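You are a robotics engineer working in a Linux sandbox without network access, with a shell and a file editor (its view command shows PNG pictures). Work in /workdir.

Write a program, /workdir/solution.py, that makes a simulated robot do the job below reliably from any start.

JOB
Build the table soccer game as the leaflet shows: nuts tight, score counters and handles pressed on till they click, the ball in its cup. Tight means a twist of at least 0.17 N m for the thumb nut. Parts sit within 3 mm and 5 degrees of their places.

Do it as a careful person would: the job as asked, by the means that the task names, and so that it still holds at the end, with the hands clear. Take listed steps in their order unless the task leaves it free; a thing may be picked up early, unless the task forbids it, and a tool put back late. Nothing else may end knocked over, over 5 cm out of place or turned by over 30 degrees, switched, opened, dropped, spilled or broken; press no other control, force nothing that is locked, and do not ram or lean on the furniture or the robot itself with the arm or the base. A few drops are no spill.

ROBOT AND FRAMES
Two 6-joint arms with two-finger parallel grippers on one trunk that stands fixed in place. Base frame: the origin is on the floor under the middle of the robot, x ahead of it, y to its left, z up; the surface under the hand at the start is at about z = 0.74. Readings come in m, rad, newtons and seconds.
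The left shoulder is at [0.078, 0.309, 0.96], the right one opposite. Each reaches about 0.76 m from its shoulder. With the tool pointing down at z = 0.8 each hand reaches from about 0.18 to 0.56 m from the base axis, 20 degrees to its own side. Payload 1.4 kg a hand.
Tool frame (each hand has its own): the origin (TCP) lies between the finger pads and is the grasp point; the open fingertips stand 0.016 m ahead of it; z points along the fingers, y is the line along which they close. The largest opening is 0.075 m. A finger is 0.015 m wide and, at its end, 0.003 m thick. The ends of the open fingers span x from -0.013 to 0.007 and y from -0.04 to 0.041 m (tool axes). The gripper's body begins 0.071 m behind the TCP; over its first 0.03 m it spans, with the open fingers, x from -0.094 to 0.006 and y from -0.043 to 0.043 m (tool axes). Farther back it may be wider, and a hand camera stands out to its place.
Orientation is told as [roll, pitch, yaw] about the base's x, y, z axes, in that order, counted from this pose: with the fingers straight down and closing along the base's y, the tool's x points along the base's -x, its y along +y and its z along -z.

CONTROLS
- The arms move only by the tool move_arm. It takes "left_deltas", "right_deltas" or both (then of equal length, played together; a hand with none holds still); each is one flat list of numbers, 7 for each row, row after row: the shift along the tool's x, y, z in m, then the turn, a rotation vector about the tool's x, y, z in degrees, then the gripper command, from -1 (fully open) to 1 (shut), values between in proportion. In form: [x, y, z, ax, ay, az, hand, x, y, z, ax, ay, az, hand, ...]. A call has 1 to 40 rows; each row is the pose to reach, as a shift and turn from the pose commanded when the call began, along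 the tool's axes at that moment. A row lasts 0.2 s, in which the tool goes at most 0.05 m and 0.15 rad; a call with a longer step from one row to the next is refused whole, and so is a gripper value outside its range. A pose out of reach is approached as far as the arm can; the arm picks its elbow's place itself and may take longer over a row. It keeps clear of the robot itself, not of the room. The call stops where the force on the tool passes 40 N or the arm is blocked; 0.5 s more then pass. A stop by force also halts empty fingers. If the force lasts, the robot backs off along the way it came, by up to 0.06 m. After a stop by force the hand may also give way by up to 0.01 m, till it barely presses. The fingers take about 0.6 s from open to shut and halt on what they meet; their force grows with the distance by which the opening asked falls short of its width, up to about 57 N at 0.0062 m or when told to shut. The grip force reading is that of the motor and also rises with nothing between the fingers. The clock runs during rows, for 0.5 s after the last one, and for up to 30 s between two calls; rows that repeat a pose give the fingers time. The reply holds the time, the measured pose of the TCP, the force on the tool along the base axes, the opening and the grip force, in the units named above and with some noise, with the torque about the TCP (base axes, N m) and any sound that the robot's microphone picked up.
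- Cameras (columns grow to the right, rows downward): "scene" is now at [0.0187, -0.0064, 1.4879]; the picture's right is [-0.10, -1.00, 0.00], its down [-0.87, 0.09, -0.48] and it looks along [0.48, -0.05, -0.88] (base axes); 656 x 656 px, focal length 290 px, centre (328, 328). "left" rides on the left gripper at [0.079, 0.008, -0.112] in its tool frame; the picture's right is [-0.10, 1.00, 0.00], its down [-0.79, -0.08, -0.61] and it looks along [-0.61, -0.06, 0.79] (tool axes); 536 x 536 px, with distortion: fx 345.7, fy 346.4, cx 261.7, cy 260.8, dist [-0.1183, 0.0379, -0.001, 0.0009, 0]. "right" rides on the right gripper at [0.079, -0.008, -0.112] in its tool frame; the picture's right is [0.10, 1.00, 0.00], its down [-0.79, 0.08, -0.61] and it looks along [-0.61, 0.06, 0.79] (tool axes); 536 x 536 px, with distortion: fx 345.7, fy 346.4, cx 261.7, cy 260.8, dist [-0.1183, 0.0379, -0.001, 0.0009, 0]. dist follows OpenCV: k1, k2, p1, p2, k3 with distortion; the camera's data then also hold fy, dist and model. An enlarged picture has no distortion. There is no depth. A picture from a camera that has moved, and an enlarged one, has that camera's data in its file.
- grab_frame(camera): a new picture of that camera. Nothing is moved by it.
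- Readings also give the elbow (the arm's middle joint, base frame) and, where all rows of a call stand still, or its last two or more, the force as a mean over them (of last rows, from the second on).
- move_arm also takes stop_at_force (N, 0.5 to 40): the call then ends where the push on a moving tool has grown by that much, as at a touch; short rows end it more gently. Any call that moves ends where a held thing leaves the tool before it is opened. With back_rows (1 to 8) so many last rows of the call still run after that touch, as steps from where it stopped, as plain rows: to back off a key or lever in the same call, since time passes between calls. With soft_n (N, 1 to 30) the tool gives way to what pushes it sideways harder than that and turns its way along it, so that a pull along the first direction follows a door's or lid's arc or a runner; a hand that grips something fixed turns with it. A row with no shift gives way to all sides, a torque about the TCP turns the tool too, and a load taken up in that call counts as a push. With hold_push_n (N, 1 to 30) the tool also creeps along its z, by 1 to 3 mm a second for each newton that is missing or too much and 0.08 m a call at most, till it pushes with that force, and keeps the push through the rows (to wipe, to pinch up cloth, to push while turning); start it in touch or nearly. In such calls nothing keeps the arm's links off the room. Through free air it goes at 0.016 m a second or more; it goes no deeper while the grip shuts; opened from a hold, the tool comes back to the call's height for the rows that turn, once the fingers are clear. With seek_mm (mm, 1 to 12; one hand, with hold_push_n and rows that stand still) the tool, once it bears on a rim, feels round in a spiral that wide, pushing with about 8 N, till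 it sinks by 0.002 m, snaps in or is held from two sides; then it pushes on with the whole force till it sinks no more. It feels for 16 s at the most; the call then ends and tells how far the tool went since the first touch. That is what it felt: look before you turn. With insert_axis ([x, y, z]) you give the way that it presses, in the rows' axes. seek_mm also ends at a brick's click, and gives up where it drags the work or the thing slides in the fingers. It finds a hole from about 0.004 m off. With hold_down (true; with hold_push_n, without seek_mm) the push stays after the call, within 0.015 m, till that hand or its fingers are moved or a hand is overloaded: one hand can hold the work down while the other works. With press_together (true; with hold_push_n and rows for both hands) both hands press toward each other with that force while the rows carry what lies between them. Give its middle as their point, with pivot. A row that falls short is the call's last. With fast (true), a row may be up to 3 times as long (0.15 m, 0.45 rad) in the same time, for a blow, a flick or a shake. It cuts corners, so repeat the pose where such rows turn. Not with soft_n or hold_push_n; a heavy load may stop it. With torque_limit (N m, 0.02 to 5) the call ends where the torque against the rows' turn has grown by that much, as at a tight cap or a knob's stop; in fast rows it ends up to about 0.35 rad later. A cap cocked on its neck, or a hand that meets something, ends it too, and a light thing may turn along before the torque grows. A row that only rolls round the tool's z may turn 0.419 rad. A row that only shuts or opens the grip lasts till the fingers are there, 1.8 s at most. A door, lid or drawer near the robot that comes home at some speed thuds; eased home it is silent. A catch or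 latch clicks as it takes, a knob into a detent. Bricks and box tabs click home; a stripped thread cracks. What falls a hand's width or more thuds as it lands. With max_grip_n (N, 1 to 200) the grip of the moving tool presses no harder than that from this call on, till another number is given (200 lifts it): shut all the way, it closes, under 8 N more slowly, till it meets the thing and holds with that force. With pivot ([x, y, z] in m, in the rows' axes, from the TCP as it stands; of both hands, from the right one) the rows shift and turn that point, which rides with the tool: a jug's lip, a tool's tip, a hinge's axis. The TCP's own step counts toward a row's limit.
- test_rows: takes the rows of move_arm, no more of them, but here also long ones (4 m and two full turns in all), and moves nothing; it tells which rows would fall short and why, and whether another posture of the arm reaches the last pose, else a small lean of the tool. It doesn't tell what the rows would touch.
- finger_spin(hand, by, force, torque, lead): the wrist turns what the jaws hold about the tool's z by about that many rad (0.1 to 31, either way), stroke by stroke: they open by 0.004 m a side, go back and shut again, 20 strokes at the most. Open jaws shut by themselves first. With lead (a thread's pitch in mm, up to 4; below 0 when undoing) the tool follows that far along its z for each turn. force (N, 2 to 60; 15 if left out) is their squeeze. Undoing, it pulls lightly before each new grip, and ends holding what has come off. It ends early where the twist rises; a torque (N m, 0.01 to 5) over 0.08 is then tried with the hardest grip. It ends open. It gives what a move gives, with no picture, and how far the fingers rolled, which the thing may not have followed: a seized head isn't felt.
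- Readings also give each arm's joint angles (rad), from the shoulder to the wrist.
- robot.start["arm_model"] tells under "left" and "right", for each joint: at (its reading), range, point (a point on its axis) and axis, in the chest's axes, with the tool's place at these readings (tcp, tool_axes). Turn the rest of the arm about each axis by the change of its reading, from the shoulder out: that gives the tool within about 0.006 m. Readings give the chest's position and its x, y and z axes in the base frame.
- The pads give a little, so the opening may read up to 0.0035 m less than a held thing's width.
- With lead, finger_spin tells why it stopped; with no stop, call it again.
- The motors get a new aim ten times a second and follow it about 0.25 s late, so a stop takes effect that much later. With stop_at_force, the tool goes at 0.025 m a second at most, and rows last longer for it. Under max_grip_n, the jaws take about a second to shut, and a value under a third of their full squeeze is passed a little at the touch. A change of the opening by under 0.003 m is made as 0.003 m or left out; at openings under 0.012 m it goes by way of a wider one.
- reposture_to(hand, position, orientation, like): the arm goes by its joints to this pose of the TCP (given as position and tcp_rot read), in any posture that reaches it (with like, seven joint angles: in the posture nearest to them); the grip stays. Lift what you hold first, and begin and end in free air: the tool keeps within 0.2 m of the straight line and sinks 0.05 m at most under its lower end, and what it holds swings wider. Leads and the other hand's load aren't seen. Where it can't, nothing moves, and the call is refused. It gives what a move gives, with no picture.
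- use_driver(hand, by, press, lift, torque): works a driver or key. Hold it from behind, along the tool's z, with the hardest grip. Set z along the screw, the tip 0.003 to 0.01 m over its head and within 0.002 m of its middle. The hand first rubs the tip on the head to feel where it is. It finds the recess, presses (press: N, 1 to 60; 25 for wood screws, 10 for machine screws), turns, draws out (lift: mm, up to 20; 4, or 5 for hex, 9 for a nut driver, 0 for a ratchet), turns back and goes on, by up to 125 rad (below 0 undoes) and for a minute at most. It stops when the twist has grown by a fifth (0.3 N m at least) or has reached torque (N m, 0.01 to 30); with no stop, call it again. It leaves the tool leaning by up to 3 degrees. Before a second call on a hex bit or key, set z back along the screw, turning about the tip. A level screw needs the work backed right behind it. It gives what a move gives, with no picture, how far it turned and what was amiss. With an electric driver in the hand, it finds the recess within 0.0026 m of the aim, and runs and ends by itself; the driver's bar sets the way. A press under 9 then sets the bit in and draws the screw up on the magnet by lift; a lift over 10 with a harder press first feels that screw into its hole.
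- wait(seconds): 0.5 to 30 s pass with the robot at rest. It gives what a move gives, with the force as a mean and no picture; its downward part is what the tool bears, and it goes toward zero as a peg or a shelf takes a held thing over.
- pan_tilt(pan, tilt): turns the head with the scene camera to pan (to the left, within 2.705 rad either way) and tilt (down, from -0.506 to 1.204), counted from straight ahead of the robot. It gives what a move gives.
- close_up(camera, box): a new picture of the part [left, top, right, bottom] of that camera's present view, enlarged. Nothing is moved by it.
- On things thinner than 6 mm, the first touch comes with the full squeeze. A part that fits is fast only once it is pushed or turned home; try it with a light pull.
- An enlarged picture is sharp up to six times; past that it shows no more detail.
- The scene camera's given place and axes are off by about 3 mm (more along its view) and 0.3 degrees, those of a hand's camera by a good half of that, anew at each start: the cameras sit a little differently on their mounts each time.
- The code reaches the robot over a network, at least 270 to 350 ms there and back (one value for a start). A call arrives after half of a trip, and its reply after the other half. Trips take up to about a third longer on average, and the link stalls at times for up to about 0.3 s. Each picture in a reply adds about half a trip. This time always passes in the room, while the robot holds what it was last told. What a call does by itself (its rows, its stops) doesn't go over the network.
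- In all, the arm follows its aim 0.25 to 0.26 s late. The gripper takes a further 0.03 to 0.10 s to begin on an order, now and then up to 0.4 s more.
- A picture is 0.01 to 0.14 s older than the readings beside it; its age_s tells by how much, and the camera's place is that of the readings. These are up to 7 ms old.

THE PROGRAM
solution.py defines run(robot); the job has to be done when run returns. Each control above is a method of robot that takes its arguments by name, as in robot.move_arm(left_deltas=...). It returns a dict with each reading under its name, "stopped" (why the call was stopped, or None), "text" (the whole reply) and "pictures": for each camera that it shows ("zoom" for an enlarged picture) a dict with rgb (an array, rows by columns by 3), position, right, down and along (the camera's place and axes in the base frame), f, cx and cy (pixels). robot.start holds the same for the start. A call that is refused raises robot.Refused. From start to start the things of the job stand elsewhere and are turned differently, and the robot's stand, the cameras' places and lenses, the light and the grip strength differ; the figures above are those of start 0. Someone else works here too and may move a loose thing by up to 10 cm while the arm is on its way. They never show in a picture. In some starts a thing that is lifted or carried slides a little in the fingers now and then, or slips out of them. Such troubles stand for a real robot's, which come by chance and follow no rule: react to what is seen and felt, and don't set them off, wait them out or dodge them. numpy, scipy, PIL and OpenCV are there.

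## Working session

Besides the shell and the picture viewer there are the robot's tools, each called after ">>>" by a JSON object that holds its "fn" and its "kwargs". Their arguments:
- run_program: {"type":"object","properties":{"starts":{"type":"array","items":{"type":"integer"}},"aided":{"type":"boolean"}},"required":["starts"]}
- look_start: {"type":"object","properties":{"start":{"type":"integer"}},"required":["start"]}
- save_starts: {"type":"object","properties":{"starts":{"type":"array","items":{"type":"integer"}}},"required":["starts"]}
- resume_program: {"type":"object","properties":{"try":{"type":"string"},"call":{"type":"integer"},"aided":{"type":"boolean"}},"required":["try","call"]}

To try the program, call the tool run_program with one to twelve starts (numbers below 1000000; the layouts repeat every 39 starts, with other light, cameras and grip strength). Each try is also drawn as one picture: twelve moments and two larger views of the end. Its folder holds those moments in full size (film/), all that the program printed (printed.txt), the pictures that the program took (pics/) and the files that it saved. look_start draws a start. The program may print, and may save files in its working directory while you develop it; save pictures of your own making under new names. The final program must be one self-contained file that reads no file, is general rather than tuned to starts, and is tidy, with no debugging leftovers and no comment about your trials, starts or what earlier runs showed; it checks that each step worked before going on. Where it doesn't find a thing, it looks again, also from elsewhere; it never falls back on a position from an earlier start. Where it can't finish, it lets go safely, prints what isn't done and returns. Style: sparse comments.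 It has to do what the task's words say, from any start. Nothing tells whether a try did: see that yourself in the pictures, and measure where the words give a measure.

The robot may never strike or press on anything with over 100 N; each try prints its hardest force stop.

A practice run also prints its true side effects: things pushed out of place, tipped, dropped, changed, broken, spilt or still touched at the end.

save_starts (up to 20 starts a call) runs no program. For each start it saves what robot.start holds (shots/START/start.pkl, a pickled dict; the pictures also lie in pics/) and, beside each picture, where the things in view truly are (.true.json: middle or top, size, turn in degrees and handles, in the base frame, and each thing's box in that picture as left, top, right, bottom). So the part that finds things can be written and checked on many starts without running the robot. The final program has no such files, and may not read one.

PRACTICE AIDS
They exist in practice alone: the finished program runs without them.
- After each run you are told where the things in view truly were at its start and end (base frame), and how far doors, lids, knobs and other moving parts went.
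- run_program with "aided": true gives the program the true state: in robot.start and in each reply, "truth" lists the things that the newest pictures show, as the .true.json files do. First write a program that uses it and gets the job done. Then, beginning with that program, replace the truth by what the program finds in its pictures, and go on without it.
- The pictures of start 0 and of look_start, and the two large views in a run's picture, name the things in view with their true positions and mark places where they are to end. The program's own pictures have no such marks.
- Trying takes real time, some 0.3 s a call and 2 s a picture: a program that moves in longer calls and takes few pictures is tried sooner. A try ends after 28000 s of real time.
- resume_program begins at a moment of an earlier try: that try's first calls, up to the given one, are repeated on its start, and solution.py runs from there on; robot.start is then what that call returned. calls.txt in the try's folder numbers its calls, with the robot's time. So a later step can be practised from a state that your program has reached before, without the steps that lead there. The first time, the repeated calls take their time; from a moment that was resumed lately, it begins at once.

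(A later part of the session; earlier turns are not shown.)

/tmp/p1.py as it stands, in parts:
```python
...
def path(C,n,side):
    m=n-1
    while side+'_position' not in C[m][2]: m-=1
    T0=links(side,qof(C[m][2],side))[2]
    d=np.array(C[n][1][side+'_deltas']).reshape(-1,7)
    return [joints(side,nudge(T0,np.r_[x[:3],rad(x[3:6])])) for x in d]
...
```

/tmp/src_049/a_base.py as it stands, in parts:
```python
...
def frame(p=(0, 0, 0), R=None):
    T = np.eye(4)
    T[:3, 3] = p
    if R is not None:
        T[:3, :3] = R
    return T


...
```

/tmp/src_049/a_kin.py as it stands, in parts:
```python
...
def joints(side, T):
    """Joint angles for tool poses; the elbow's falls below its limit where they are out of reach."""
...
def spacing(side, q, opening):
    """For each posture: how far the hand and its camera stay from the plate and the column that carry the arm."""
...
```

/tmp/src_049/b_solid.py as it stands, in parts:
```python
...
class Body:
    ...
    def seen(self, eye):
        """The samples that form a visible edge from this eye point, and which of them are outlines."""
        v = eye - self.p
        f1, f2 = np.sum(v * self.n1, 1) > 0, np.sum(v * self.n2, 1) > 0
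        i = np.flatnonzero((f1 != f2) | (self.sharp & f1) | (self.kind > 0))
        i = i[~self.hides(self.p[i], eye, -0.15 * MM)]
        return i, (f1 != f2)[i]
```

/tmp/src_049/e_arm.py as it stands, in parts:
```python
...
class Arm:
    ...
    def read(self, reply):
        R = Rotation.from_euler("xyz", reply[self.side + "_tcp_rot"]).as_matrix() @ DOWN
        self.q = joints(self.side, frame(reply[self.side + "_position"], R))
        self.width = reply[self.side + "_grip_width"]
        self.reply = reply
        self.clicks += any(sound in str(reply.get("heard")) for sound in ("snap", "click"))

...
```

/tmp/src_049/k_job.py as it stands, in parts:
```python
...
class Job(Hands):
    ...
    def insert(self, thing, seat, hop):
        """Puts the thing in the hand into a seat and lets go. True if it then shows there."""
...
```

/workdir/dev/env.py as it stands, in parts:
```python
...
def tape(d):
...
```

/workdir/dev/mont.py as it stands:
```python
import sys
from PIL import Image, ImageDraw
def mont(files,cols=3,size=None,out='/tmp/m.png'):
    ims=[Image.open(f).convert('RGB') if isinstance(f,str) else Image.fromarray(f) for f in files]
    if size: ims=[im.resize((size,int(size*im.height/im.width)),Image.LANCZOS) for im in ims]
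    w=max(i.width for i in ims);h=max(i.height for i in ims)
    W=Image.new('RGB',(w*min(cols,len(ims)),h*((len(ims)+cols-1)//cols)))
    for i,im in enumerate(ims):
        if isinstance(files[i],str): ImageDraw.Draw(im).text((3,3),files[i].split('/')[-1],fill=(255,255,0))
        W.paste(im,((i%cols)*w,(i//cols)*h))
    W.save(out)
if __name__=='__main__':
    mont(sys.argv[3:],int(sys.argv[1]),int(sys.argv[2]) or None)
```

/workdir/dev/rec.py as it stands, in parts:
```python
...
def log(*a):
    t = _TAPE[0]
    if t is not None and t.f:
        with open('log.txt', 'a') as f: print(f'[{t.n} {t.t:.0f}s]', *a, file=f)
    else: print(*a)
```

```bash
cd /workdir; ls; ls -d runs/* 2>/dev/null | tail -5; cat dev/lf.sh; cat dev/rec.py dev/ck.py dev/x9.py dev/_c9.py dev/final.py dev/build.py; cat /tmp/ed.py /tmp/c1.py /tmp/m1.py
```

```text
__pycache__
dev
pics
runs
shots
solution.py
src
start0
runs/049_start80
runs/049_start83
runs/049_start96
runs/050_start83
runs/051_start83
#!/bin/bash
# lf.sh RUN from to [pattern to drop]: compact log
awk -F'[][ ]' -v a=$2 -v b=$3 '$2>=a && $2<=b' /workdir/runs/$1/log.txt | grep -v "${4:-  fit \|hover\|at grasp\|CHECKP\|laid}" | sed 's/array//g; s/  */ /g; s/\(\.[0-9]\)[0-9]*/\1/g; s/\[ /[/g' | cut -c1-${5:-150}


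# ======================== dev recorder
import pickle, time as _time, traceback
np.set_printoptions(precision=2, suppress=True, linewidth=190)


class Tape:
    def __init__(s, robot):
        s.r, s.start, s.Refused, s.n, s.t = robot, robot.start, robot.Refused, 0, 0.0
        s.f = getattr(robot, 'replay', False) is not True; s.k = 0
        s.keep('start', {}, robot.start); _TAPE[0] = s

    def keep(s, name, k, r, rgb=False):
        if s.f:
            if isinstance(r, dict):
                r = dict(r, pictures={c: {a: b for a, b in p.items() if a != 'rgb' or rgb} for c, p in r.get('pictures', {}).items()})
            with open(f'tape{s.k // 150:02d}.pkl', 'ab') as f: pickle.dump((name, k, r), f)
            s.k += 1

    def __getattr__(s, name):
        def call(**k):
            try:
                r = getattr(s.r, name)(**k)
            except s.Refused as e:
                s.keep(name, k, str(e)); log('REFUSED', name, e); raise
            s.n += 1; s.t = r.get('time', s.t); s.keep(name, k, r)
            if r.get('stopped'): log('STOPPED', name, r['stopped'])
            if 'out of reach' in r.get('text', ''): log([l for l in r['text'].split('\n') if 'out of reach' in l])
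            for key in r:
                if 'sound' in key or 'heard' in key: log(key, r[key])
            return r
        return call


def mmd(g): return np.r_[np.asarray(g[:3]) * 1000, np.degrees(g[3:])]
def truth(r, name): return [t for t in r.get('truth', []) if name in t['name']]
_TAPE = [None]
def log(*a):
    t = _TAPE[0]
    if t is not None and t.f:
        with open('log.txt', 'a') as f: print(f'[{t.n} {t.t:.0f}s]', *a, file=f)
    else: print(*a)


# ======================== dev checkpoints
import os, sys
def _named():
    g = globals(); out = {}
    for k in [*LOOSE, *RODS, CASE, RACK]: out['K' + k.name] = k; out['B' + k.name] = k.body
    out['KFULL'] = FULL_RACK; out['BFULL'] = FULL_RACK.body
    for n in ('Thing', 'Scene', 'Arm', 'Calibration', 'View', 'Body', 'Hands', 'Planner', 'Job', 'Seat', 'Hop'):
        if n in g: out['C' + n] = g[n]
    return out
def save_state(S, name, album=False):
    ids = {id(v): k for k, v in _named().items()}; ids[id(S.left.robot)] = 'robot'
    class P(pickle.Pickler):
        def persistent_id(s, o): return ids.get(id(o))
    keep = S.album
    if not album: S.album = []
    with open(name, 'wb') as f: P(f).dump({k: v for k, v in S.__dict__.items() if not callable(v)})
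    S.album = keep
def load_state(S, robot, name):
    names = dict(_named(), robot=robot)
    class U(pickle.Unpickler):
        def persistent_load(s, k): return names[k]
    S.__dict__.update(U(open(name, 'rb')).load()); return S
def checkpoint(S, album=False):
    t = _TAPE[0]
    try: save_state(S, f'state{t.n:04d}.pkl', album); log('CHECKPOINT', t.n)
    except Exception as e: log('CHECKPOINT FAILED', e)


_measure = Hands.measure
def _logged_measure(self, thing, views, spread, T=None):
    T0 = thing.pose if T is None else T
    found = _measure(self, thing, views, spread, T)
    t = _TAPE[0]
    if t is not None and t.f:
        vs = []
        for v in views:
            new = not hasattr(v, 'vid')
            if new: v.vid = (t.n, id(v))
            vs.append(dict(vid=v.vid, pose=v.pose, f=v.f, centre=v.centre, width=v.arm.width, tool=v.arm.pose_at(v.q),
                           jpg=cv2.imencode('.jpg', v.image[..., ::-1], [1, 96])[1] if new else None))
        with open('fits.pkl', 'ab') as f:
            pickle.dump(dict(n=t.n, kind=thing.kind.name, views=vs, T0=T0, spread=spread, pose=found.pose, score=found.score,
                             others=[(o.kind.name, o.pose) for o in self.things if o is not thing]), f)
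    return found
Hands.measure = _logged_measure


def run(robot):
    robot = Tape(robot)
    S = load_state(Job.__new__(Job), robot, '/workdir/runs/' + FROM)
    robot.n = int(FROM[-8:-4])
    S.__dict__.setdefault('ghosts', [])
    try:
        exec(TODO, dict(globals(), S=S, L=S.left, R=S.right, robot=robot))
    except Exception:
        log(traceback.format_exc()); print(traceback.format_exc()[-600:])

FROM = '044_start26/state0375.pkl'
TODO = '''
S.complete(min(S.steps[4], key=lambda s: s.strain(S.case.pose[None])[0]))
'''
# final.py: builds solution.py without the dev statements
import ast,glob,sys
src=''.join(open(f).read() for f in sorted(glob.glob('/workdir/src/*.py')))
drop=set()
for n in ast.walk(ast.parse(src)):
    if isinstance(n,ast.Expr) and isinstance(n.value,ast.Call) and getattr(n.value.func,'id','') in ('log','checkpoint'):
        drop|=set(range(n.lineno,n.end_lineno+1))
lines=[l for i,l in enumerate(src.split('\n'),1) if i not in drop and not l.endswith('# dev')]
src='\n'.join(lines)
import re
src=re.sub(r'\n*(\n# -{20,} [^\n]*\n)',r'\n\n\1',src); src=re.sub(r'\n{4,}','\n\n\n',src).rstrip()+'\n'
tree=ast.parse(src)
for f in ast.walk(tree):
    if isinstance(f,ast.FunctionDef):
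        st={n.id for n in ast.walk(f) if isinstance(n,ast.Name) and isinstance(n.ctx,ast.Store)}|{a.arg for a in f.args.args}
        ld={n.id for n in ast.walk(f) if isinstance(n,ast.Name) and isinstance(n.ctx,ast.Load)}
        u=st-ld-{'_','self'}
        if u: print('unused in',f.name,u)
names=[n.id for n in ast.walk(tree) if isinstance(n,ast.Name) and isinstance(n.ctx,ast.Load)]+[n.attr for n in ast.walk(tree) if isinstance(n,ast.Attribute)]
for n in ast.walk(tree):
    if isinstance(n,(ast.FunctionDef,ast.ClassDef)) and n.name not in names and not n.name.startswith('__') and n.name!='run': print('never used',n.name)
for n in tree.body:
    if isinstance(n,ast.Assign):
        for t in ast.walk(n):
            if isinstance(t,ast.Name) and isinstance(t.ctx,ast.Store) and t.id not in names: print('never used',t.id)
open(sys.argv[1] if len(sys.argv)>1 else '/workdir/solution.py','w').write(src)
print(len(src.splitlines()),'lines, longest',max(map(len,src.splitlines())))
import sys,glob
src=''.join(open(f).read() for f in sorted(glob.glob('/workdir/src/*.py')))
for f in sys.argv[1:]: src+=open(f'/workdir/dev/{f}.py').read()
open('/workdir/solution.py','w').write(src)
compile(src,'solution.py','exec')
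print(len(src.splitlines()),'lines')
def sub(f,a,b,n=1):
    f=f if '/' in f else 'src/'+f+'.py'
    s=open(f).read(); assert s.count(a)>=1,(f,a); assert n==0 or s.count(a)==n,(f,a,s.count(a)); open(f,'w').write(s.replace(a,b))
def between(f,a,b,new):
    f=f if '/' in f else 'src/'+f+'.py'
    s=open(f).read(); assert s.count(a)==1,(f,a,s.count(a)); i=s.index(a); j=s.index(b,i) if b else len(s); open(f,'w').write(s[:i]+new+s[j:])
import sys; sys.path.insert(0,'/workdir/dev')
from env import *
run,a,b=sys.argv[1],int(sys.argv[2]),int(sys.argv[3])
T=tape('/workdir/runs/'+run)
n=0
for name,k,r in T[1:]:
    if isinstance(r,str): print('refused',name,r); continue
    n+=1
    if a<=n<=b:
        if name=='close_up': print(n,name,k['camera'],os.path.basename(r['pictures']['zoom']['file'] or '')); continue
        for side in ('left','right'):
            if side+'_deltas' in k or k.get('hand')==side:
                d=np.array(k.get(side+'_deltas',[0]*7)).reshape(-1,7)
                print(n,round(r['time'],1),name[:4],side,len(d),'g%.2f'%d[-1,6],{x:y for x,y in k.items() if 'deltas' not in x and x not in('position','like','orientation','hand')},np.round(np.array(r[side+'_position'])*1000),np.round(np.degrees(r[side+'_tcp_rot'])),'F',r[side+'_contact_force'],'w',r[side+'_grip_width'],r[side+'_grasp_force'],r.get('heard') or '',(r['stopped'] or '')[:60])
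import sys; sys.path.insert(0,'/workdir/dev')
from PIL import Image, ImageDraw
import numpy as np, glob
run=sys.argv[1]; names=sys.argv[2].split(','); S=int(sys.argv[3]) if len(sys.argv)>3 else 420; g=float(sys.argv[4]) if len(sys.argv)>4 else 0.7
cols=min(len(names),max(1,1700//S)); rows=(len(names)+cols-1)//cols
M=Image.new('RGB',(cols*S,rows*S))
for i,n in enumerate(names):
    f=(glob.glob(f'/workdir/runs/{run}/pics/{int(n):03d}_zoom.png') or glob.glob(f'/workdir/runs/{run}/pics/{int(n):03d}_*.png'))[0]
    im=Image.open(f).convert('RGB').resize((S,S),Image.LANCZOS)
    im=Image.fromarray(np.uint8(255*(np.array(im)/255.)**g))
    ImageDraw.Draw(im).text((4,4),n,fill=(255,255,0))
    M.paste(im,(i%cols*S,i//cols*S))
M.save('/tmp/m.png')
```

```bash
cd /workdir; ls runs | tr '\n' ' ' | tail -c 2500; echo; for r in runs/04[3-9]_start*; do [ -f $r/log.txt ] && echo "$r drops=$(grep -c 'was dropped' $r/log.txt) trouble=$(grep -c TROUBLE $r/log.txt) tows=$(grep -c ' tow ' $r/log.txt) last=$(tail -1 $r/log.txt | cut -c1-50)"; done
```

```text
002_start1 003_start0 004_start0 005_start0 006_start1 006_start2 006_start3 006_start4 007_start0 009_start5 009_start9 010_start9 011_start9 012_start5 013_start0 013_start10 013_start13 013_start15 013_start16 013_start26 013_start3 013_start6 014_start5 015_start5 016_start0 016_start1 016_start5 016_start8 017_start1 017_start8 018_start1 018_start8 019_start8 020_start8 021_start8 022_start8 023_start8 024_start8 025_start8 026_start8 027_start8 028_start8 029_start8 030_start8 031_start8 032_start8 033_start8 034_start8 035_start8 036_start8 037_start8 038_start8 039_start0 039_start1 039_start15 039_start8 040_start0 040_start1 040_start15 040_start8 041_start0 041_start1 041_start15 041_start16 041_start3 041_start5 041_start6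 041_start8 042_start10 042_start11 042_start12 042_start13 042_start14 042_start17 042_start2 042_start4 042_start7 042_start9 043_start11 043_start3 043_start4 043_start7 043_start9 044_start18 044_start19 044_start20 044_start21 044_start22 044_start23 044_start24 044_start25 044_start26 044_start49 045_start26 046_start8 047_start57 047_start58 047_start61 047_start62 048_start40 048_start44 048_start54 048_start55 048_start57 048_start58 048_start61 048_start62 048_start64 048_start65 049_start100 049_start27 049_start28 049_start29 049_start30 049_start31 049_start79 049_start80 049_start83 049_start96 050_start83 051_start83 
runs/043_start11 drops=0 trouble=1 tows=0 last=[215 454s] END []
runs/043_start3 drops=0 trouble=0 tows=0 last=[226 498s] END []
runs/043_start4 drops=0 trouble=0 tows=0 last=[160 364s] END []
runs/043_start7 drops=0 trouble=0 tows=0 last=[549 1219s] END []
runs/043_start9 drops=0 trouble=2 tows=0 last=[243 528s] END []
runs/044_start18 drops=0 trouble=26 tows=2 last=[2341 5005s] CHECKPOINT 2341
runs/044_start19 drops=0 trouble=19 tows=17 last=[2247 5000s] CHECKPOINT 2247
runs/044_start20 drops=0 trouble=1 tows=3 last=[1769 3851s] END []
runs/044_start21 drops=0 trouble=3 tows=1 last=[1935 4228s] END []
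runs/044_start22 drops=0 trouble=27 tows=15 last=[1290 2815s] END ['thumb nut', 'thumb nut', 'handl
runs/044_start23 drops=0 trouble=46 tows=9 last=[1394 3569s] END ['goal', 'thumb nut', 'thumb nut'
runs/044_start24 drops=0 trouble=1 tows=3 last=[1755 3848s] END []
runs/044_start25 drops=1 trouble=39 tows=0 last=[1246 2710s] END ['thumb nut', 'red score counter'
runs/044_start26 drops=0 trouble=28 tows=1 last=[1074 2612s] END ['thumb nut', 'handle of the red 
runs/044_start49 drops=0 trouble=2 tows=1 last=[1947 4323s] END []
runs/045_start26 drops=0 trouble=0 tows=0 last=[532 1144s] CHECKPOINT 532
runs/047_start57 drops=0 trouble=0 tows=0 last=[151 319s] END []
runs/047_start58 drops=0 trouble=1 tows=0 last=[356 833s] END []
runs/047_start61 drops=0 trouble=0 tows=2 last=[412 977s] END []
runs/047_start62 drops=0 trouble=9 tows=0 last=[333 716s] END ['goal', 'goal']
runs/048_start40 drops=1 trouble=6 tows=0 last=[2883 6070s] CHECKPOINT 2883
runs/048_start44 drops=1 trouble=10 tows=1 last=[2229 4840s] END ['ball']
runs/048_start54 drops=0 trouble=4 tows=4 last=[2226 4805s] END []
runs/048_start55 drops=0 trouble=2 tows=39 last=[2547 5699s] END []
runs/048_start57 drops=1 trouble=7 tows=106 last=[2781 6016s] CHECKPOINT 2781
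runs/048_start58 drops=0 trouble=5 tows=3 last=[2222 4861s] END []
runs/048_start61 drops=0 trouble=9 tows=10 last=[2164 4926s] END ['thumb nut']
runs/048_start62 drops=0 trouble=0 tows=2 last=[1820 3884s] END []
runs/048_start64 drops=0 trouble=1 tows=0 last=[1931 4227s] END []
runs/048_start65 drops=0 trouble=0 tows=2 last=[1771 3988s] END []
runs/049_start100 drops=0 trouble=0 tows=3 last=[1766 3814s] END []
runs/049_start27 drops=1 trouble=10 tows=1 last=[2716 6036s] CHECKPOINT 2716
runs/049_start28 drops=0 trouble=1 tows=1 last=[1848 3894s] END []
runs/049_start29 drops=1 trouble=6 tows=0 last=[4272 6018s] CHECKPOINT 4272
runs/049_start30 drops=0 trouble=0 tows=0 last=[1794 3811s] END []
runs/049_start31 drops=0 trouble=18 tows=0 last=[2458 5404s] END ['handle of the red attack rod', 
runs/049_start79 drops=0 trouble=0 tows=1 last=[887 1894s] END []
runs/049_start80 drops=0 trouble=0 tows=0 last=[735 1589s] END []
runs/049_start83 drops=0 trouble=36 tows=3 last=[1207 3685s] END ['thumb nut', 'thumb nut', 'thumb
runs/049_start96 drops=0 trouble=0 tows=3 last=[1890 4057s] END []
```

```bash
cd /workdir; grep -n "TROUBLE\|REFUSED" runs/049_start29/log.txt | head -12 | cut -c1-260; grep -h "REFUSED" runs/04*/log.txt | sed 's/^\[[^]]*\]//' | cut -c1-110 | sed 's/[0-9]\+/N/g' | sort | uniq -c
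```

```text
30:[80 191s] TROUBLE the goal was dropped
794:[888 1357s] TROUBLE the way for the case could not be cleared
1547:[1670 2433s] TROUBLE the way for the case could not be cleared
2300:[2452 3512s] TROUBLE the way for the case could not be cleared
3053:[3234 4588s] TROUBLE the way for the case could not be cleared
3806:[4016 5663s] TROUBLE the way for the case could not be cleared
      1  REFUSED move_arm row N steps farther than a row can; nothing moved
```

```bash
cd /workdir; dev/lf.sh 049_start29 60 190 | head -70; python3 /tmp/c1.py 049_start29 150 175 | cut -c1-220
```

```text
[65 147s] found side rail [401.5 -476.2] 5 0.6
[65 147s] found thumb nut [497.2 -11.4] 0 0.5
[65 147s] found handle [341.8 59.1 ] 8 0.5
[65 147s] found thumb nut [309.6 -18.0] 0 0.5
[65 147s] found thumb nut [330.5 122.8] 0 0.5
[65 147s] found handle [514.9 106.7] 23 0.5
[65 147s] found goal [275.8 -317.0] 0 0.5
[65 147s] found thumb nut [306.9 217.0] 0 0.5
[65 147s] found ball [231.8 -292.3] 0 0.5
[65 147s] found side rail [496.0 198.0] 6 0.5
[65 147s] found handle [425.1 -1.2] 166 0.4
[65 147s] found ring [453.5 -320.3 ] 0 0.4
[65 147s] found red score counter [617.3 116.6] 84 0.4
[65 147s] found handle [276.0 51.0] 9 0.3
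[65 147s] found goal [297.8 -385.0] -90 0.3
[65 147s] found blue score counter [625.2 1.6] -95 0.3
[65 147s] route goal 1 hops 2.0 right 4 checks [271.4 -153.0] tilts 0.0 0.0
[65 147s] route goal 1 hops 2.9 right 4 checks [271.4 -153.0] tilts 7.0 7.0
[68 164s] face goal -1.0 False
[68 164s] route goal 1 hops 2.0 right 4 checks [271.4 -153.0] tilts 0.0 0.0
[68 164s] route goal 1 hops 2.9 right 4 checks [271.4 -153.0] tilts 7.0 7.0
[77 186s] width 29.4 30.0 [-0.4 -0.6 0.3 -0.0 0.3 -0.1]
[78 189s] STOPPED move_arm stopped in row 8 (right hand): the held thing left the tool; the commanded pose is now the measured one
[80 191s] TROUBLE the goal was dropped
[90 206s] offer goal [332.2 -313.4 760. ] 17 0.3 0.3 False
[90 206s] found goal [332.2 -313.4 760. ] 17 0.3
[92 214s] route goal 1 hops 2.8 right 4 checks [272.6 -152.6] tilts 7.0 7.0
[94 220s] face goal 1.0 True
[94 220s] route goal 1 hops 2.0 right 4 checks [272.6 -152.6] tilts 0.0 0.0
[94 220s] route goal 3 hops 22.6 right 234 checks [445. -405.] tilts 45.0 45.0
[104 246s] width 29.6 30.0 [1.1 0.6 0.1 0.1 0.1 0.0]
[110 258s] peck 0 sunk -2.4 track [-0.1 -0.3 0.6] off [-0.5 0.5 46.4 -0.0 0.5 -0.3]
[113 263s] peck 8 sunk 7.7 track [0.1 -0.4 -7.8] off [-0.7 0.7 36.2 0.3 -0.0 -0.2]
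[113 263s] slide 36.3 [-0.7 0.7 36.2 0.3 -0.0 -0.2]
[114 268s] slide 1.0 [0.0 0.5 0.9 0.1 0.0 0.0]
[119 273s] seated goal [-0.1 0.6 0.9 1.3 0.7 0.5] 0.9
[119 273s] DONE goal
[119 273s] stand goal 9.4 [370. -190.] 15 [16.1 0.1]
[119 273s] route ball 1 hops 3.3 right 10 checks [265. -390.] tilts 0.0 0.0
[128 304s] width 21.0 22.0 [2.0 -0.5 0.1 0.3 0.1 -0.1]
[134 319s] route goal 1 hops 11.8 right 76 checks [340. -405.] tilts 45.0 45.0
[138 329s] ["right hand out of reach, approached as far as the arm can: row 3 (row 3: the arm would meet the robot's body; short by 0.0 m and 0.0 rad)
[139 330s] ["right hand out of reach, approached as far as the arm can: row 1 (row 1: the arm would meet the robot's body; short by 0.0 m and 0.0 rad)
[141 332s] ["right hand out of reach, approached as far as the arm can: row 1 (row 1: the arm would meet the robot's body; short by 0.0 m and 0.0 rad)
[143 334s] ["right hand out of reach, approached as far as the arm can: row 1 (row 1: the arm would meet the robot's body; short by 0.0 m and 0.0 rad)
[145 335s] ["right hand out of reach, approached as far as the arm can: row 1 (row 1: the arm would meet the robot's body; short by 0.0 m and 0.0 rad)
[147 337s] ["right hand out of reach, approached as far as the arm can: row 1 (row 1: the arm would meet the robot's body; short by 0.0 m and 0.0 rad)
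[149 339s] ["right hand out of reach, approached as far as the arm can: row 1 (row 1: the arm would meet the robot's body; short by 0.0 m and 0.0 rad)
[151 341s] ["right hand out of reach, approached as far as the arm can: row 1 (row 1: the arm would meet the robot's body; short by 0.0 m and 0.0 rad)
[160 354s] offer goal [333.2 -312.3 760. ] 16 0.6 0.6 False
[160 354s] found goal [333.2 -312.3 760. ] 16 0.6
[160 354s] route goal 1 hops 13.0 right 76 checks [340. -405.] tilts 45.0 45.0
[164 365s] ["right hand out of reach, approached as far as the arm can: row 4 (row 4: the arm would meet the robot's body; short by 0.0 m and 0.0 rad)
[165 366s] ["right hand out of reach, approached as far as the arm can: row 1 (row 1: the arm would meet the robot's body; short by 0.0 m and 0.0 rad)
[167 368s] ["right hand out of reach, approached as far as the arm can: row 1 (row 1: the arm would meet the robot's body; short by 0.0 m and 0.0 rad)
[169 370s] ["right hand out of reach, approached as far as the arm can: row 1 (row 1: the arm would meet the robot's body; short by 0.0 m and 0.0 rad)
[171 371s] ["right hand out of reach, approached as far as the arm can: row 1 (row 1: the arm would meet the robot's body; short by 0.0 m and 0.0 rad)
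[173 373s] ["right hand out of reach, approached as far as the arm can: row 1 (row 1: the arm would meet the robot's body; short by 0.0 m and 0.0 rad)
[175 375s] ["right hand out of reach, approached as far as the arm can: row 1 (row 1: the arm would meet the robot's body; short by 0.0 m and 0.0 rad)
[177 376s] ["right hand out of reach, approached as far as the arm can: row 1 (row 1: the arm would meet the robot's body; short by 0.0 m and 0.0 rad)
[186 390s] offer goal [333.0 -313.6 760. ] 16 0.5 0.5 False
[186 390s] found goal [333.0 -313.6 760. ] 16 0.5
[186 390s] route goal 1 hops 14.2 right 76 checks [340. -405.] tilts 45.0 45.0
[190 401s] ["right hand out of reach, approached as far as the arm can: row 3 (row 3: the arm would meet the robot's body; short by 0.0 m and 0.0 rad)
150 close_up right 185_zoom.png
151 340.7 move right 40 g-1.00 {} [ 318. -316.  814.] [  1. -45.  17.] F [-0.9, -0.5, 1.3] w 0.075 0.1  
152 342.0 move right 2 g-1.00 {} [ 318. -316.  814.] [  1. -45.  17.] F [0.4, -0.8, 0.6] w 0.075 0.0  
153 343.1 move right 1 g-1.00 {} [ 318. -316.  814.] [  1. -45.  17.] F [-1.0, -1.8, 1.8] w 0.075 0.1  
154 345.1 move right 6 g-1.00 {} [ 329. -318.  848.] [  0. -45.  17.] F [-0.7, 0.2, -1.7] w 0.075 0.2  
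155 346.9 move right 4 g-1.00 {} [ 328. -317.  868.] [  0. -45.  17.] F [-0.4, 0.3, -1.2] w 0.075 0.1  
156 348.0 repo right 1 g0.00 {} [ 328. -317.  868.] [  0. -45.  17.] F [0.9, 0.0, 0.6] w 0.075 0.1  
157 351.1 move right 11 g-1.00 {} [ 268. -288.  919.] [ 1. -8. -0.] F [-1.9, -0.2, -1.6] w 0.075 0.2  
158 close_up right 194_zoom.png
159 354.0 move right 7 g-1.00 {} [ 324. -287.  908.] [  1. -23.   0.] F [1.8, -0.4, 0.5] w 0.075 0.1  
160 close_up right 196_zoom.png
161 361.6 move right 13 g-1.00 {} [ 328. -318.  835.] [  1. -46.  16.] F [0.4, -0.4, 1.6] w 0.075 0.1  
162 close_up right 198_zoom.png
163 363.4 move right 1 g-1.00 {} [ 328. -318.  834.] [  1. -46.  16.] F [-0.6, -0.3, 2.0] w 0.075 0.0  
164 365.1 move right 4 g-1.00 {} [ 318. -316.  814.] [  1. -46.  16.] F [0.3, 0.0, 2.4] w 0.075 0.0  
165 366.2 move right 13 g-1.00 {} [ 318. -316.  814.] [  1. -46.  16.] F [-0.1, -0.4, 2.2] w 0.075 0.1  
166 close_up right 203_zoom.png
167 367.9 move right 15 g-1.00 {} [ 318. -316.  814.] [  1. -46.  16.] F [-0.3, 0.3, 0.6] w 0.075 0.0  
168 close_up right 205_zoom.png
169 369.6 move right 17 g-1.00 {} [ 317. -316.  814.] [  1. -46.  16.] F [-0.6, -0.1, 1.2] w 0.075 0.0  
170 close_up right 207_zoom.png
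171 371.3 move right 18 g-1.00 {} [ 317. -316.  814.] [  1. -45.  16.] F [-0.6, 0.6, 1.3] w 0.075 0.0  
172 close_up right 209_zoom.png
173 373.1 move right 20 g-1.00 {} [ 317. -316.  814.] [  1. -45.  16.] F [-0.2, 0.1, 0.5] w 0.075 0.0  
174 close_up right 211_zoom.png
175 374.8 move right 22 g-1.00 {} [ 317. -316.  813.] [  1. -45.  16.] F [0.6, -0.1, 1.3] w 0.075 0.1  
```

```bash
cd /workdir; cat dev/env.py | head -60; ls dev /tmp/*.py | tr '\n' ' '
```

```text
import sys,glob,json,pickle,os,time
sys.path.insert(0,'/workdir/dev')
from PIL import Image
from mont import mont
for _f in sorted(glob.glob('/workdir/src/*.py'))+['/workdir/dev/rec.py','/workdir/dev/ck.py']: exec(compile(open(_f).read(),_f,'exec'))
def tape(d):
    out=[]
    for g in sorted(glob.glob(d+'/tape*.pkl')):
        f=open(g,'rb')
        while True:
            try: out.append(pickle.load(f))
            except Exception: break
    for c,p in out[0][2]['pictures'].items():
        if os.path.exists(f'{d}/pics/000_{c}.png'): p['rgb']=np.array(Image.open(f'{d}/pics/000_{c}.png').convert('RGB'))
    pics=iter(sorted((p for p in glob.glob(d+'/pics/*_zoom.png')),key=lambda p:int(os.path.basename(p).split('_')[0])))
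    for name,k,r in out:
        if name=='close_up' and isinstance(r,dict): r['pictures']['zoom']['file']=next(pics,None)
    return out
def rgb(p): return dict(p,rgb=np.array(Image.open(p['file']).convert('RGB')))
class End(BaseException): pass
class Replay:
    replay=True
    class Refused(Exception): pass
    def __init__(s,d,stop=None): s.T=tape(d); s.start=s.T[0][2]; s.i=0; s.stop=stop; s.warned=False
    def __getattr__(s,name):
        def call(**k):
            s.i+=1
            if s.i>=len(s.T) or s.i==s.stop: raise End()
            n,k0,r=s.T[s.i]
            if n!=name: print('DIVERGED at',s.i,n,name); raise End()
            if isinstance(r,str): raise s.Refused(r)
            if n=='close_up': r=dict(r,pictures={'zoom':rgb(r['pictures']['zoom'])})
            return r
        return call
def draw(view,items,k=1):
    im=cv2.resize(view.image,None,fx=k,fy=k,interpolation=cv2.INTER_CUBIC)
    for n,(B,T) in enumerate(items):
        i,_=B.seen(put(inv(T),view.pose[:3,3])); i=i[put(inv(view.pose)@T,B.p[i])[:,2]>0.02]
        a=(view.pixels(put(T,B.p[i]-B.dir[i]*B.length[i,None]*.3))+.5)*k-.5; b=(view.pixels(put(T,B.p[i]+B.dir[i]*B.length[i,None]*.3))+.5)*k-.5
        for p,q in zip(a,b):
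            if np.abs(np.r_[p,q]).max()<5000: cv2.line(im,tuple((p*16).astype(int)),tuple((q*16).astype(int)),[(0,255,255),(255,0,255),(255,255,0)][n%3],1,cv2.LINE_AA,4)
    return im
class Fake:
    replay=True
    class Refused(Exception): pass
    def __init__(s,start): s.start=start
def state(f,cls=None):
    cls=cls or globals().get('Job',Scene); return load_state(cls.__new__(cls),Fake(None),f if f[0]=='/' else '/workdir/runs/'+f)
def up(m,k=1.2): return cv2.resize(np.ascontiguousarray(np.uint8(np.clip(m,0,255))[::-1,::-1]),None,fx=k,fy=k)
def topview(S,k=1.2):
    im=np.zeros(GRID+(3,)); im[S.table]=(90,80,60); im[...,0]+=S.heights*650
    for t in S.things: im[footprint([(t.body,t.pose)])]={CASE:(0,120,0),RACK:(120,90,0),GOAL:(255,255,255),RAIL:(200,0,200),NUT:(0,255,255),HANDLE:(0,0,0),BALL:(255,200,0),RING:(150,150,150)}.get(t.kind,(255,60,60) if 'red' in t.kind.name else (60,60,255))
    return up(im,k)
KINDS={k.name:k for k in (*LOOSE,*RODS,CASE,RACK)}
def fits(run):
    out=[]; jp={}; f=open(f'/workdir/runs/{run}/fits.pkl','rb')
    while True:
        try: r=pickle.load(f)
        except Exception: return out
        for v in r['views']: v['jpg']=jp.setdefault(v['vid'],v['jpg'])
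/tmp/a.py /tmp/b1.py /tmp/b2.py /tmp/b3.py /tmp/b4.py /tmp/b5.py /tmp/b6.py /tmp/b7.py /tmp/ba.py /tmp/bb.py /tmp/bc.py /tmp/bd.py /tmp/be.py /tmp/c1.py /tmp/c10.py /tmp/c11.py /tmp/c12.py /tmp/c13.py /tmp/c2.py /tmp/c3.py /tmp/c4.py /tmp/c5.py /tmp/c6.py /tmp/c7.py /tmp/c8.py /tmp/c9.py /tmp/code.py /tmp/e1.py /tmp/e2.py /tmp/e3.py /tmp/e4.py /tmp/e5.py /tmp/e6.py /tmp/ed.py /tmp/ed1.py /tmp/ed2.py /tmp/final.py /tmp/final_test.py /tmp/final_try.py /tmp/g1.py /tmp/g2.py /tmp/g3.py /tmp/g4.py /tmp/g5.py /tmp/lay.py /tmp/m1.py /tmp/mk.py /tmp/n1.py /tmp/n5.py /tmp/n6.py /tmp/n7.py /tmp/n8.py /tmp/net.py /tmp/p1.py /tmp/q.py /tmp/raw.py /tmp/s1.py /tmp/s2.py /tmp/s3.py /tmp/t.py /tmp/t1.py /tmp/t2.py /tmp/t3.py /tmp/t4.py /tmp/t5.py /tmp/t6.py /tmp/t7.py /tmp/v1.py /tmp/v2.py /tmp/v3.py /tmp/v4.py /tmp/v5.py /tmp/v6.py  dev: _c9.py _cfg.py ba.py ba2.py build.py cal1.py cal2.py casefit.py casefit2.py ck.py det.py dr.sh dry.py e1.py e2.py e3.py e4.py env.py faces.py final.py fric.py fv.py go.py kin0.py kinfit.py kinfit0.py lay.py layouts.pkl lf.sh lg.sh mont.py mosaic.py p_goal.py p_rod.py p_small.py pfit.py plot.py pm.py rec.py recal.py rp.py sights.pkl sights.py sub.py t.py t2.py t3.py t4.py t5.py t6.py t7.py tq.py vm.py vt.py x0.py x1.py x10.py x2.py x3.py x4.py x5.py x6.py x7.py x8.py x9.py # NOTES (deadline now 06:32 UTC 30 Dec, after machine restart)
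--- context 8
Real time: ~1 s per sim s early, ~2.2 s late (more contacts); a full job ~100+ min. Files >40MB lost on restart. Run 040 = first full-pipeline batch.
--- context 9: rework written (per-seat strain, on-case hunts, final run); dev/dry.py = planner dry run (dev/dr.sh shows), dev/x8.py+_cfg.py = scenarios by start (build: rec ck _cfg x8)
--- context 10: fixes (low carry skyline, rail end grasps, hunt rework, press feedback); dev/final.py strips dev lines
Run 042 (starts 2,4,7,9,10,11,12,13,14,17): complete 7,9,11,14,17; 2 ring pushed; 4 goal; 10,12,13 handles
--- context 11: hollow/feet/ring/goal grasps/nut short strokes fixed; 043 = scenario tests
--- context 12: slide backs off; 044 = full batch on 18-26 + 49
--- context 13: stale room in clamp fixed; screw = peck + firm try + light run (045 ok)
```

```bash
cd /workdir; cat > /tmp/h1.py <<'E'
import sys; sys.path.insert(0,'/workdir/dev')
from env import *
import re
# all "would meet the robot's body" events: final pose and my spacing there
for d in sorted(glob.glob('/workdir/runs/04[2-9]_*')):
    if not os.path.exists(d+'/log.txt') or "robot's body" not in open(d+'/log.txt').read(): continue
    T=tape(d); seen=[]
    for name,k,r in T[1:]:
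        if isinstance(r,dict) and "robot's body" in r.get('text',''):
            line=[l for l in r['text'].split('\n') if "robot's body" in l][0]
            side='left' if line.startswith('left') else 'right'
            R=Rotation.from_euler('xyz',r[side+'_tcp_rot']).as_matrix()@DOWN
            q=joints(side,frame(r[side+'_position'],R))
            if any(np.abs(q-p).max()<0.05 for p in seen): continue
            seen.append(q)
            print(d[-12:],side,np.round(np.array(r[side+'_position'])*1000),np.round(np.degrees(r[side+'_tcp_rot'])),r[side+'_grip_width'],'spacing %.1f'%(spacing(side,q[None],r[side+'_grip_width'])[0]*1000),np.round(np.degrees(q)), line[-60:])
E
OMP_NUM_THREADS=1 python3 /tmp/h1.py
```

```text
/044_start19 right [ 205. -214.  788.] [ -0. -12.  70.] 0.0005 spacing 7.2 [ 33.  -5. 158.  17.   7.  37.] m would meet the robot's body; short by 0.005 m and 0.0 rad)
/044_start19 right [ 217. -213.  795.] [-12.  -3.  85.] 0.0 spacing 4.5 [ 45.  -4. 157.  17.  -8.  40.] rm would meet the robot's body; short by 0.01 m and 0.0 rad)
/044_start19 right [ 202. -206.  792.] [ 10.   8. -50.] 0.0 spacing 0.0 [  9.  -2. 159.  19.  12. -60.] m would meet the robot's body; short by 0.007 m and 0.0 rad)
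/044_start19 left [202. 108. 772.] [ -3. -13. -77.] 0.0 spacing 4.2 [-52.  13. 143.  13.  -8. -24.] would meet the robot's body; short by 0.006 m and 0.017 rad)
/044_start19 left [240.  73. 810.] [ 15. -15. -93.] 0.0 spacing 25.9 [-59.   8. 140.  11.   5. -33.] m would meet the robot's body; short by 0.005 m and 0.0 rad)
/044_start19 left [248.  70. 818.] [  18.   -2. -107.] 0.0 spacing 9.9 [-63.  13. 133.  20.  12. -44.] m would meet the robot's body; short by 0.004 m and 0.0 rad)
/044_start19 left [258.  67. 811.] [  17.  -11. -124.] 0.0 spacing 16.3 [-55.   9. 139.  13.  -3. -66.] m would meet the robot's body; short by 0.005 m and 0.0 rad)
/044_start19 left [210.  87. 791.] [  4. -12. -62.] 0.0 spacing 0.0 [-58.  12. 138.  17.   3.  -5.] m would meet the robot's body; short by 0.008 m and 0.0 rad)
/044_start19 left [266.  55. 838.] [  13.    5. -136.] 0.0751 spacing -7.9 [-62.  12. 128.  28.   8. -76.] m would meet the robot's body; short by 0.016 m and 0.0 rad)
/044_start22 right [202. -78. 783.] [  0. -18.  88.] 0.0 spacing 4.8 [ 56.  12. 142.  12.  10.  30.] m would meet the robot's body; short by 0.006 m and 0.0 rad)
/044_start22 right [ 290. -421.  972.] [-1. -2. -2.] 0.0751 spacing 85.1 [-24.   4. 102.  72.   0.  22.] he robot's body); the commanded pose is now the measured one
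/044_start22 left [232. -48. 820.] [  4. -17. -88.] 0.0747 spacing 2.6 [-65.  27. 108.  27.  -3. -22.] m would meet the robot's body; short by 0.006 m and 0.0 rad)
/044_start22 right [198. -81. 783.] [ 10. -14.  57.] 0.0 spacing 0.0 [ 51.  14. 139.  14.  11.   5.] m would meet the robot's body; short by 0.004 m and 0.0 rad)
/044_start22 right [216. -68. 790.] [ -9. -13.  73.] 0.0 spacing 3.4 [ 62.  15. 136.  14.  -7.  11.] m would meet the robot's body; short by 0.007 m and 0.0 rad)
/044_start22 left [ 251. -156.  825.] [  18.  -23. -106.] 0.0164 spacing 38.4 [-71.  39.  92.  21.   2. -32.] m would meet the robot's body; short by 0.004 m and 0.0 rad)
/044_start23 right [219.  20. 790.] [-13. -21.  89.] 0.0 spacing 5.0 [ 68.  22. 127.   6.  -5.  19.] m would meet the robot's body; short by 0.004 m and 0.0 rad)
/044_start23 right [242.  36. 794.] [ -6. -23.  58.] 0.0 spacing -2.0 [ 65.  27. 118.  13.  -9.  -6.] m would meet the robot's body; short by 0.006 m and 0.0 rad)
/044_start23 left [260. -45. 809.] [  23.  -38. -120.] 0.035 spacing 30.9 [-56.  19. 135. -14. -19. -49.] would meet the robot's body; short by 0.008 m and 0.017 rad)
/044_start23 right [257.  49. 811.] [-24. -12. 109.] 0.0092 spacing 14.2 [ 69.  26. 117.  13. -11.  39.] rm would meet the robot's body; short by 0.01 m and 0.0 rad)
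/044_start23 left [277. -52. 810.] [-34. -11.  38.] 0.0 spacing -0.3 [-57.  21. 132.  -6.  12.  89.] m would meet the robot's body; short by 0.004 m and 0.0 rad)
/044_start23 left [281. -42. 810.] [  35.  -23. -142.] 0.0 spacing 26.5 [-56.  20. 136. -14. -16. -73.] m would meet the robot's body; short by 0.007 m and 0.0 rad)
/044_start23 left [266. -52. 815.] [ 22. -40. -79.] 0.0002 spacing 29.2 [-66.  21. 133. -17.  13. -10.] m would meet the robot's body; short by 0.009 m and 0.0 rad)
/044_start23 left [288. -49. 842.] [  22.    3. -147.] 0.0748 spacing 6.1 [-65.  23. 115.  21.   6. -84.] m would meet the robot's body; short by 0.014 m and 0.0 rad)
/044_start23 left [284. -48. 808.] [  24.    4. -147.] 0.0 spacing 3.7 [-66.  26. 120.  11.   7. -83.] m would meet the robot's body; short by 0.007 m and 0.0 rad)
/049_start29 right [ 318. -316.  815.] [  1. -45.  16.] 0.075 spacing 2.2 [-14.  -8. 165. -18.  22.  22.] m would meet the robot's body; short by 0.004 m and 0.0 rad)
```

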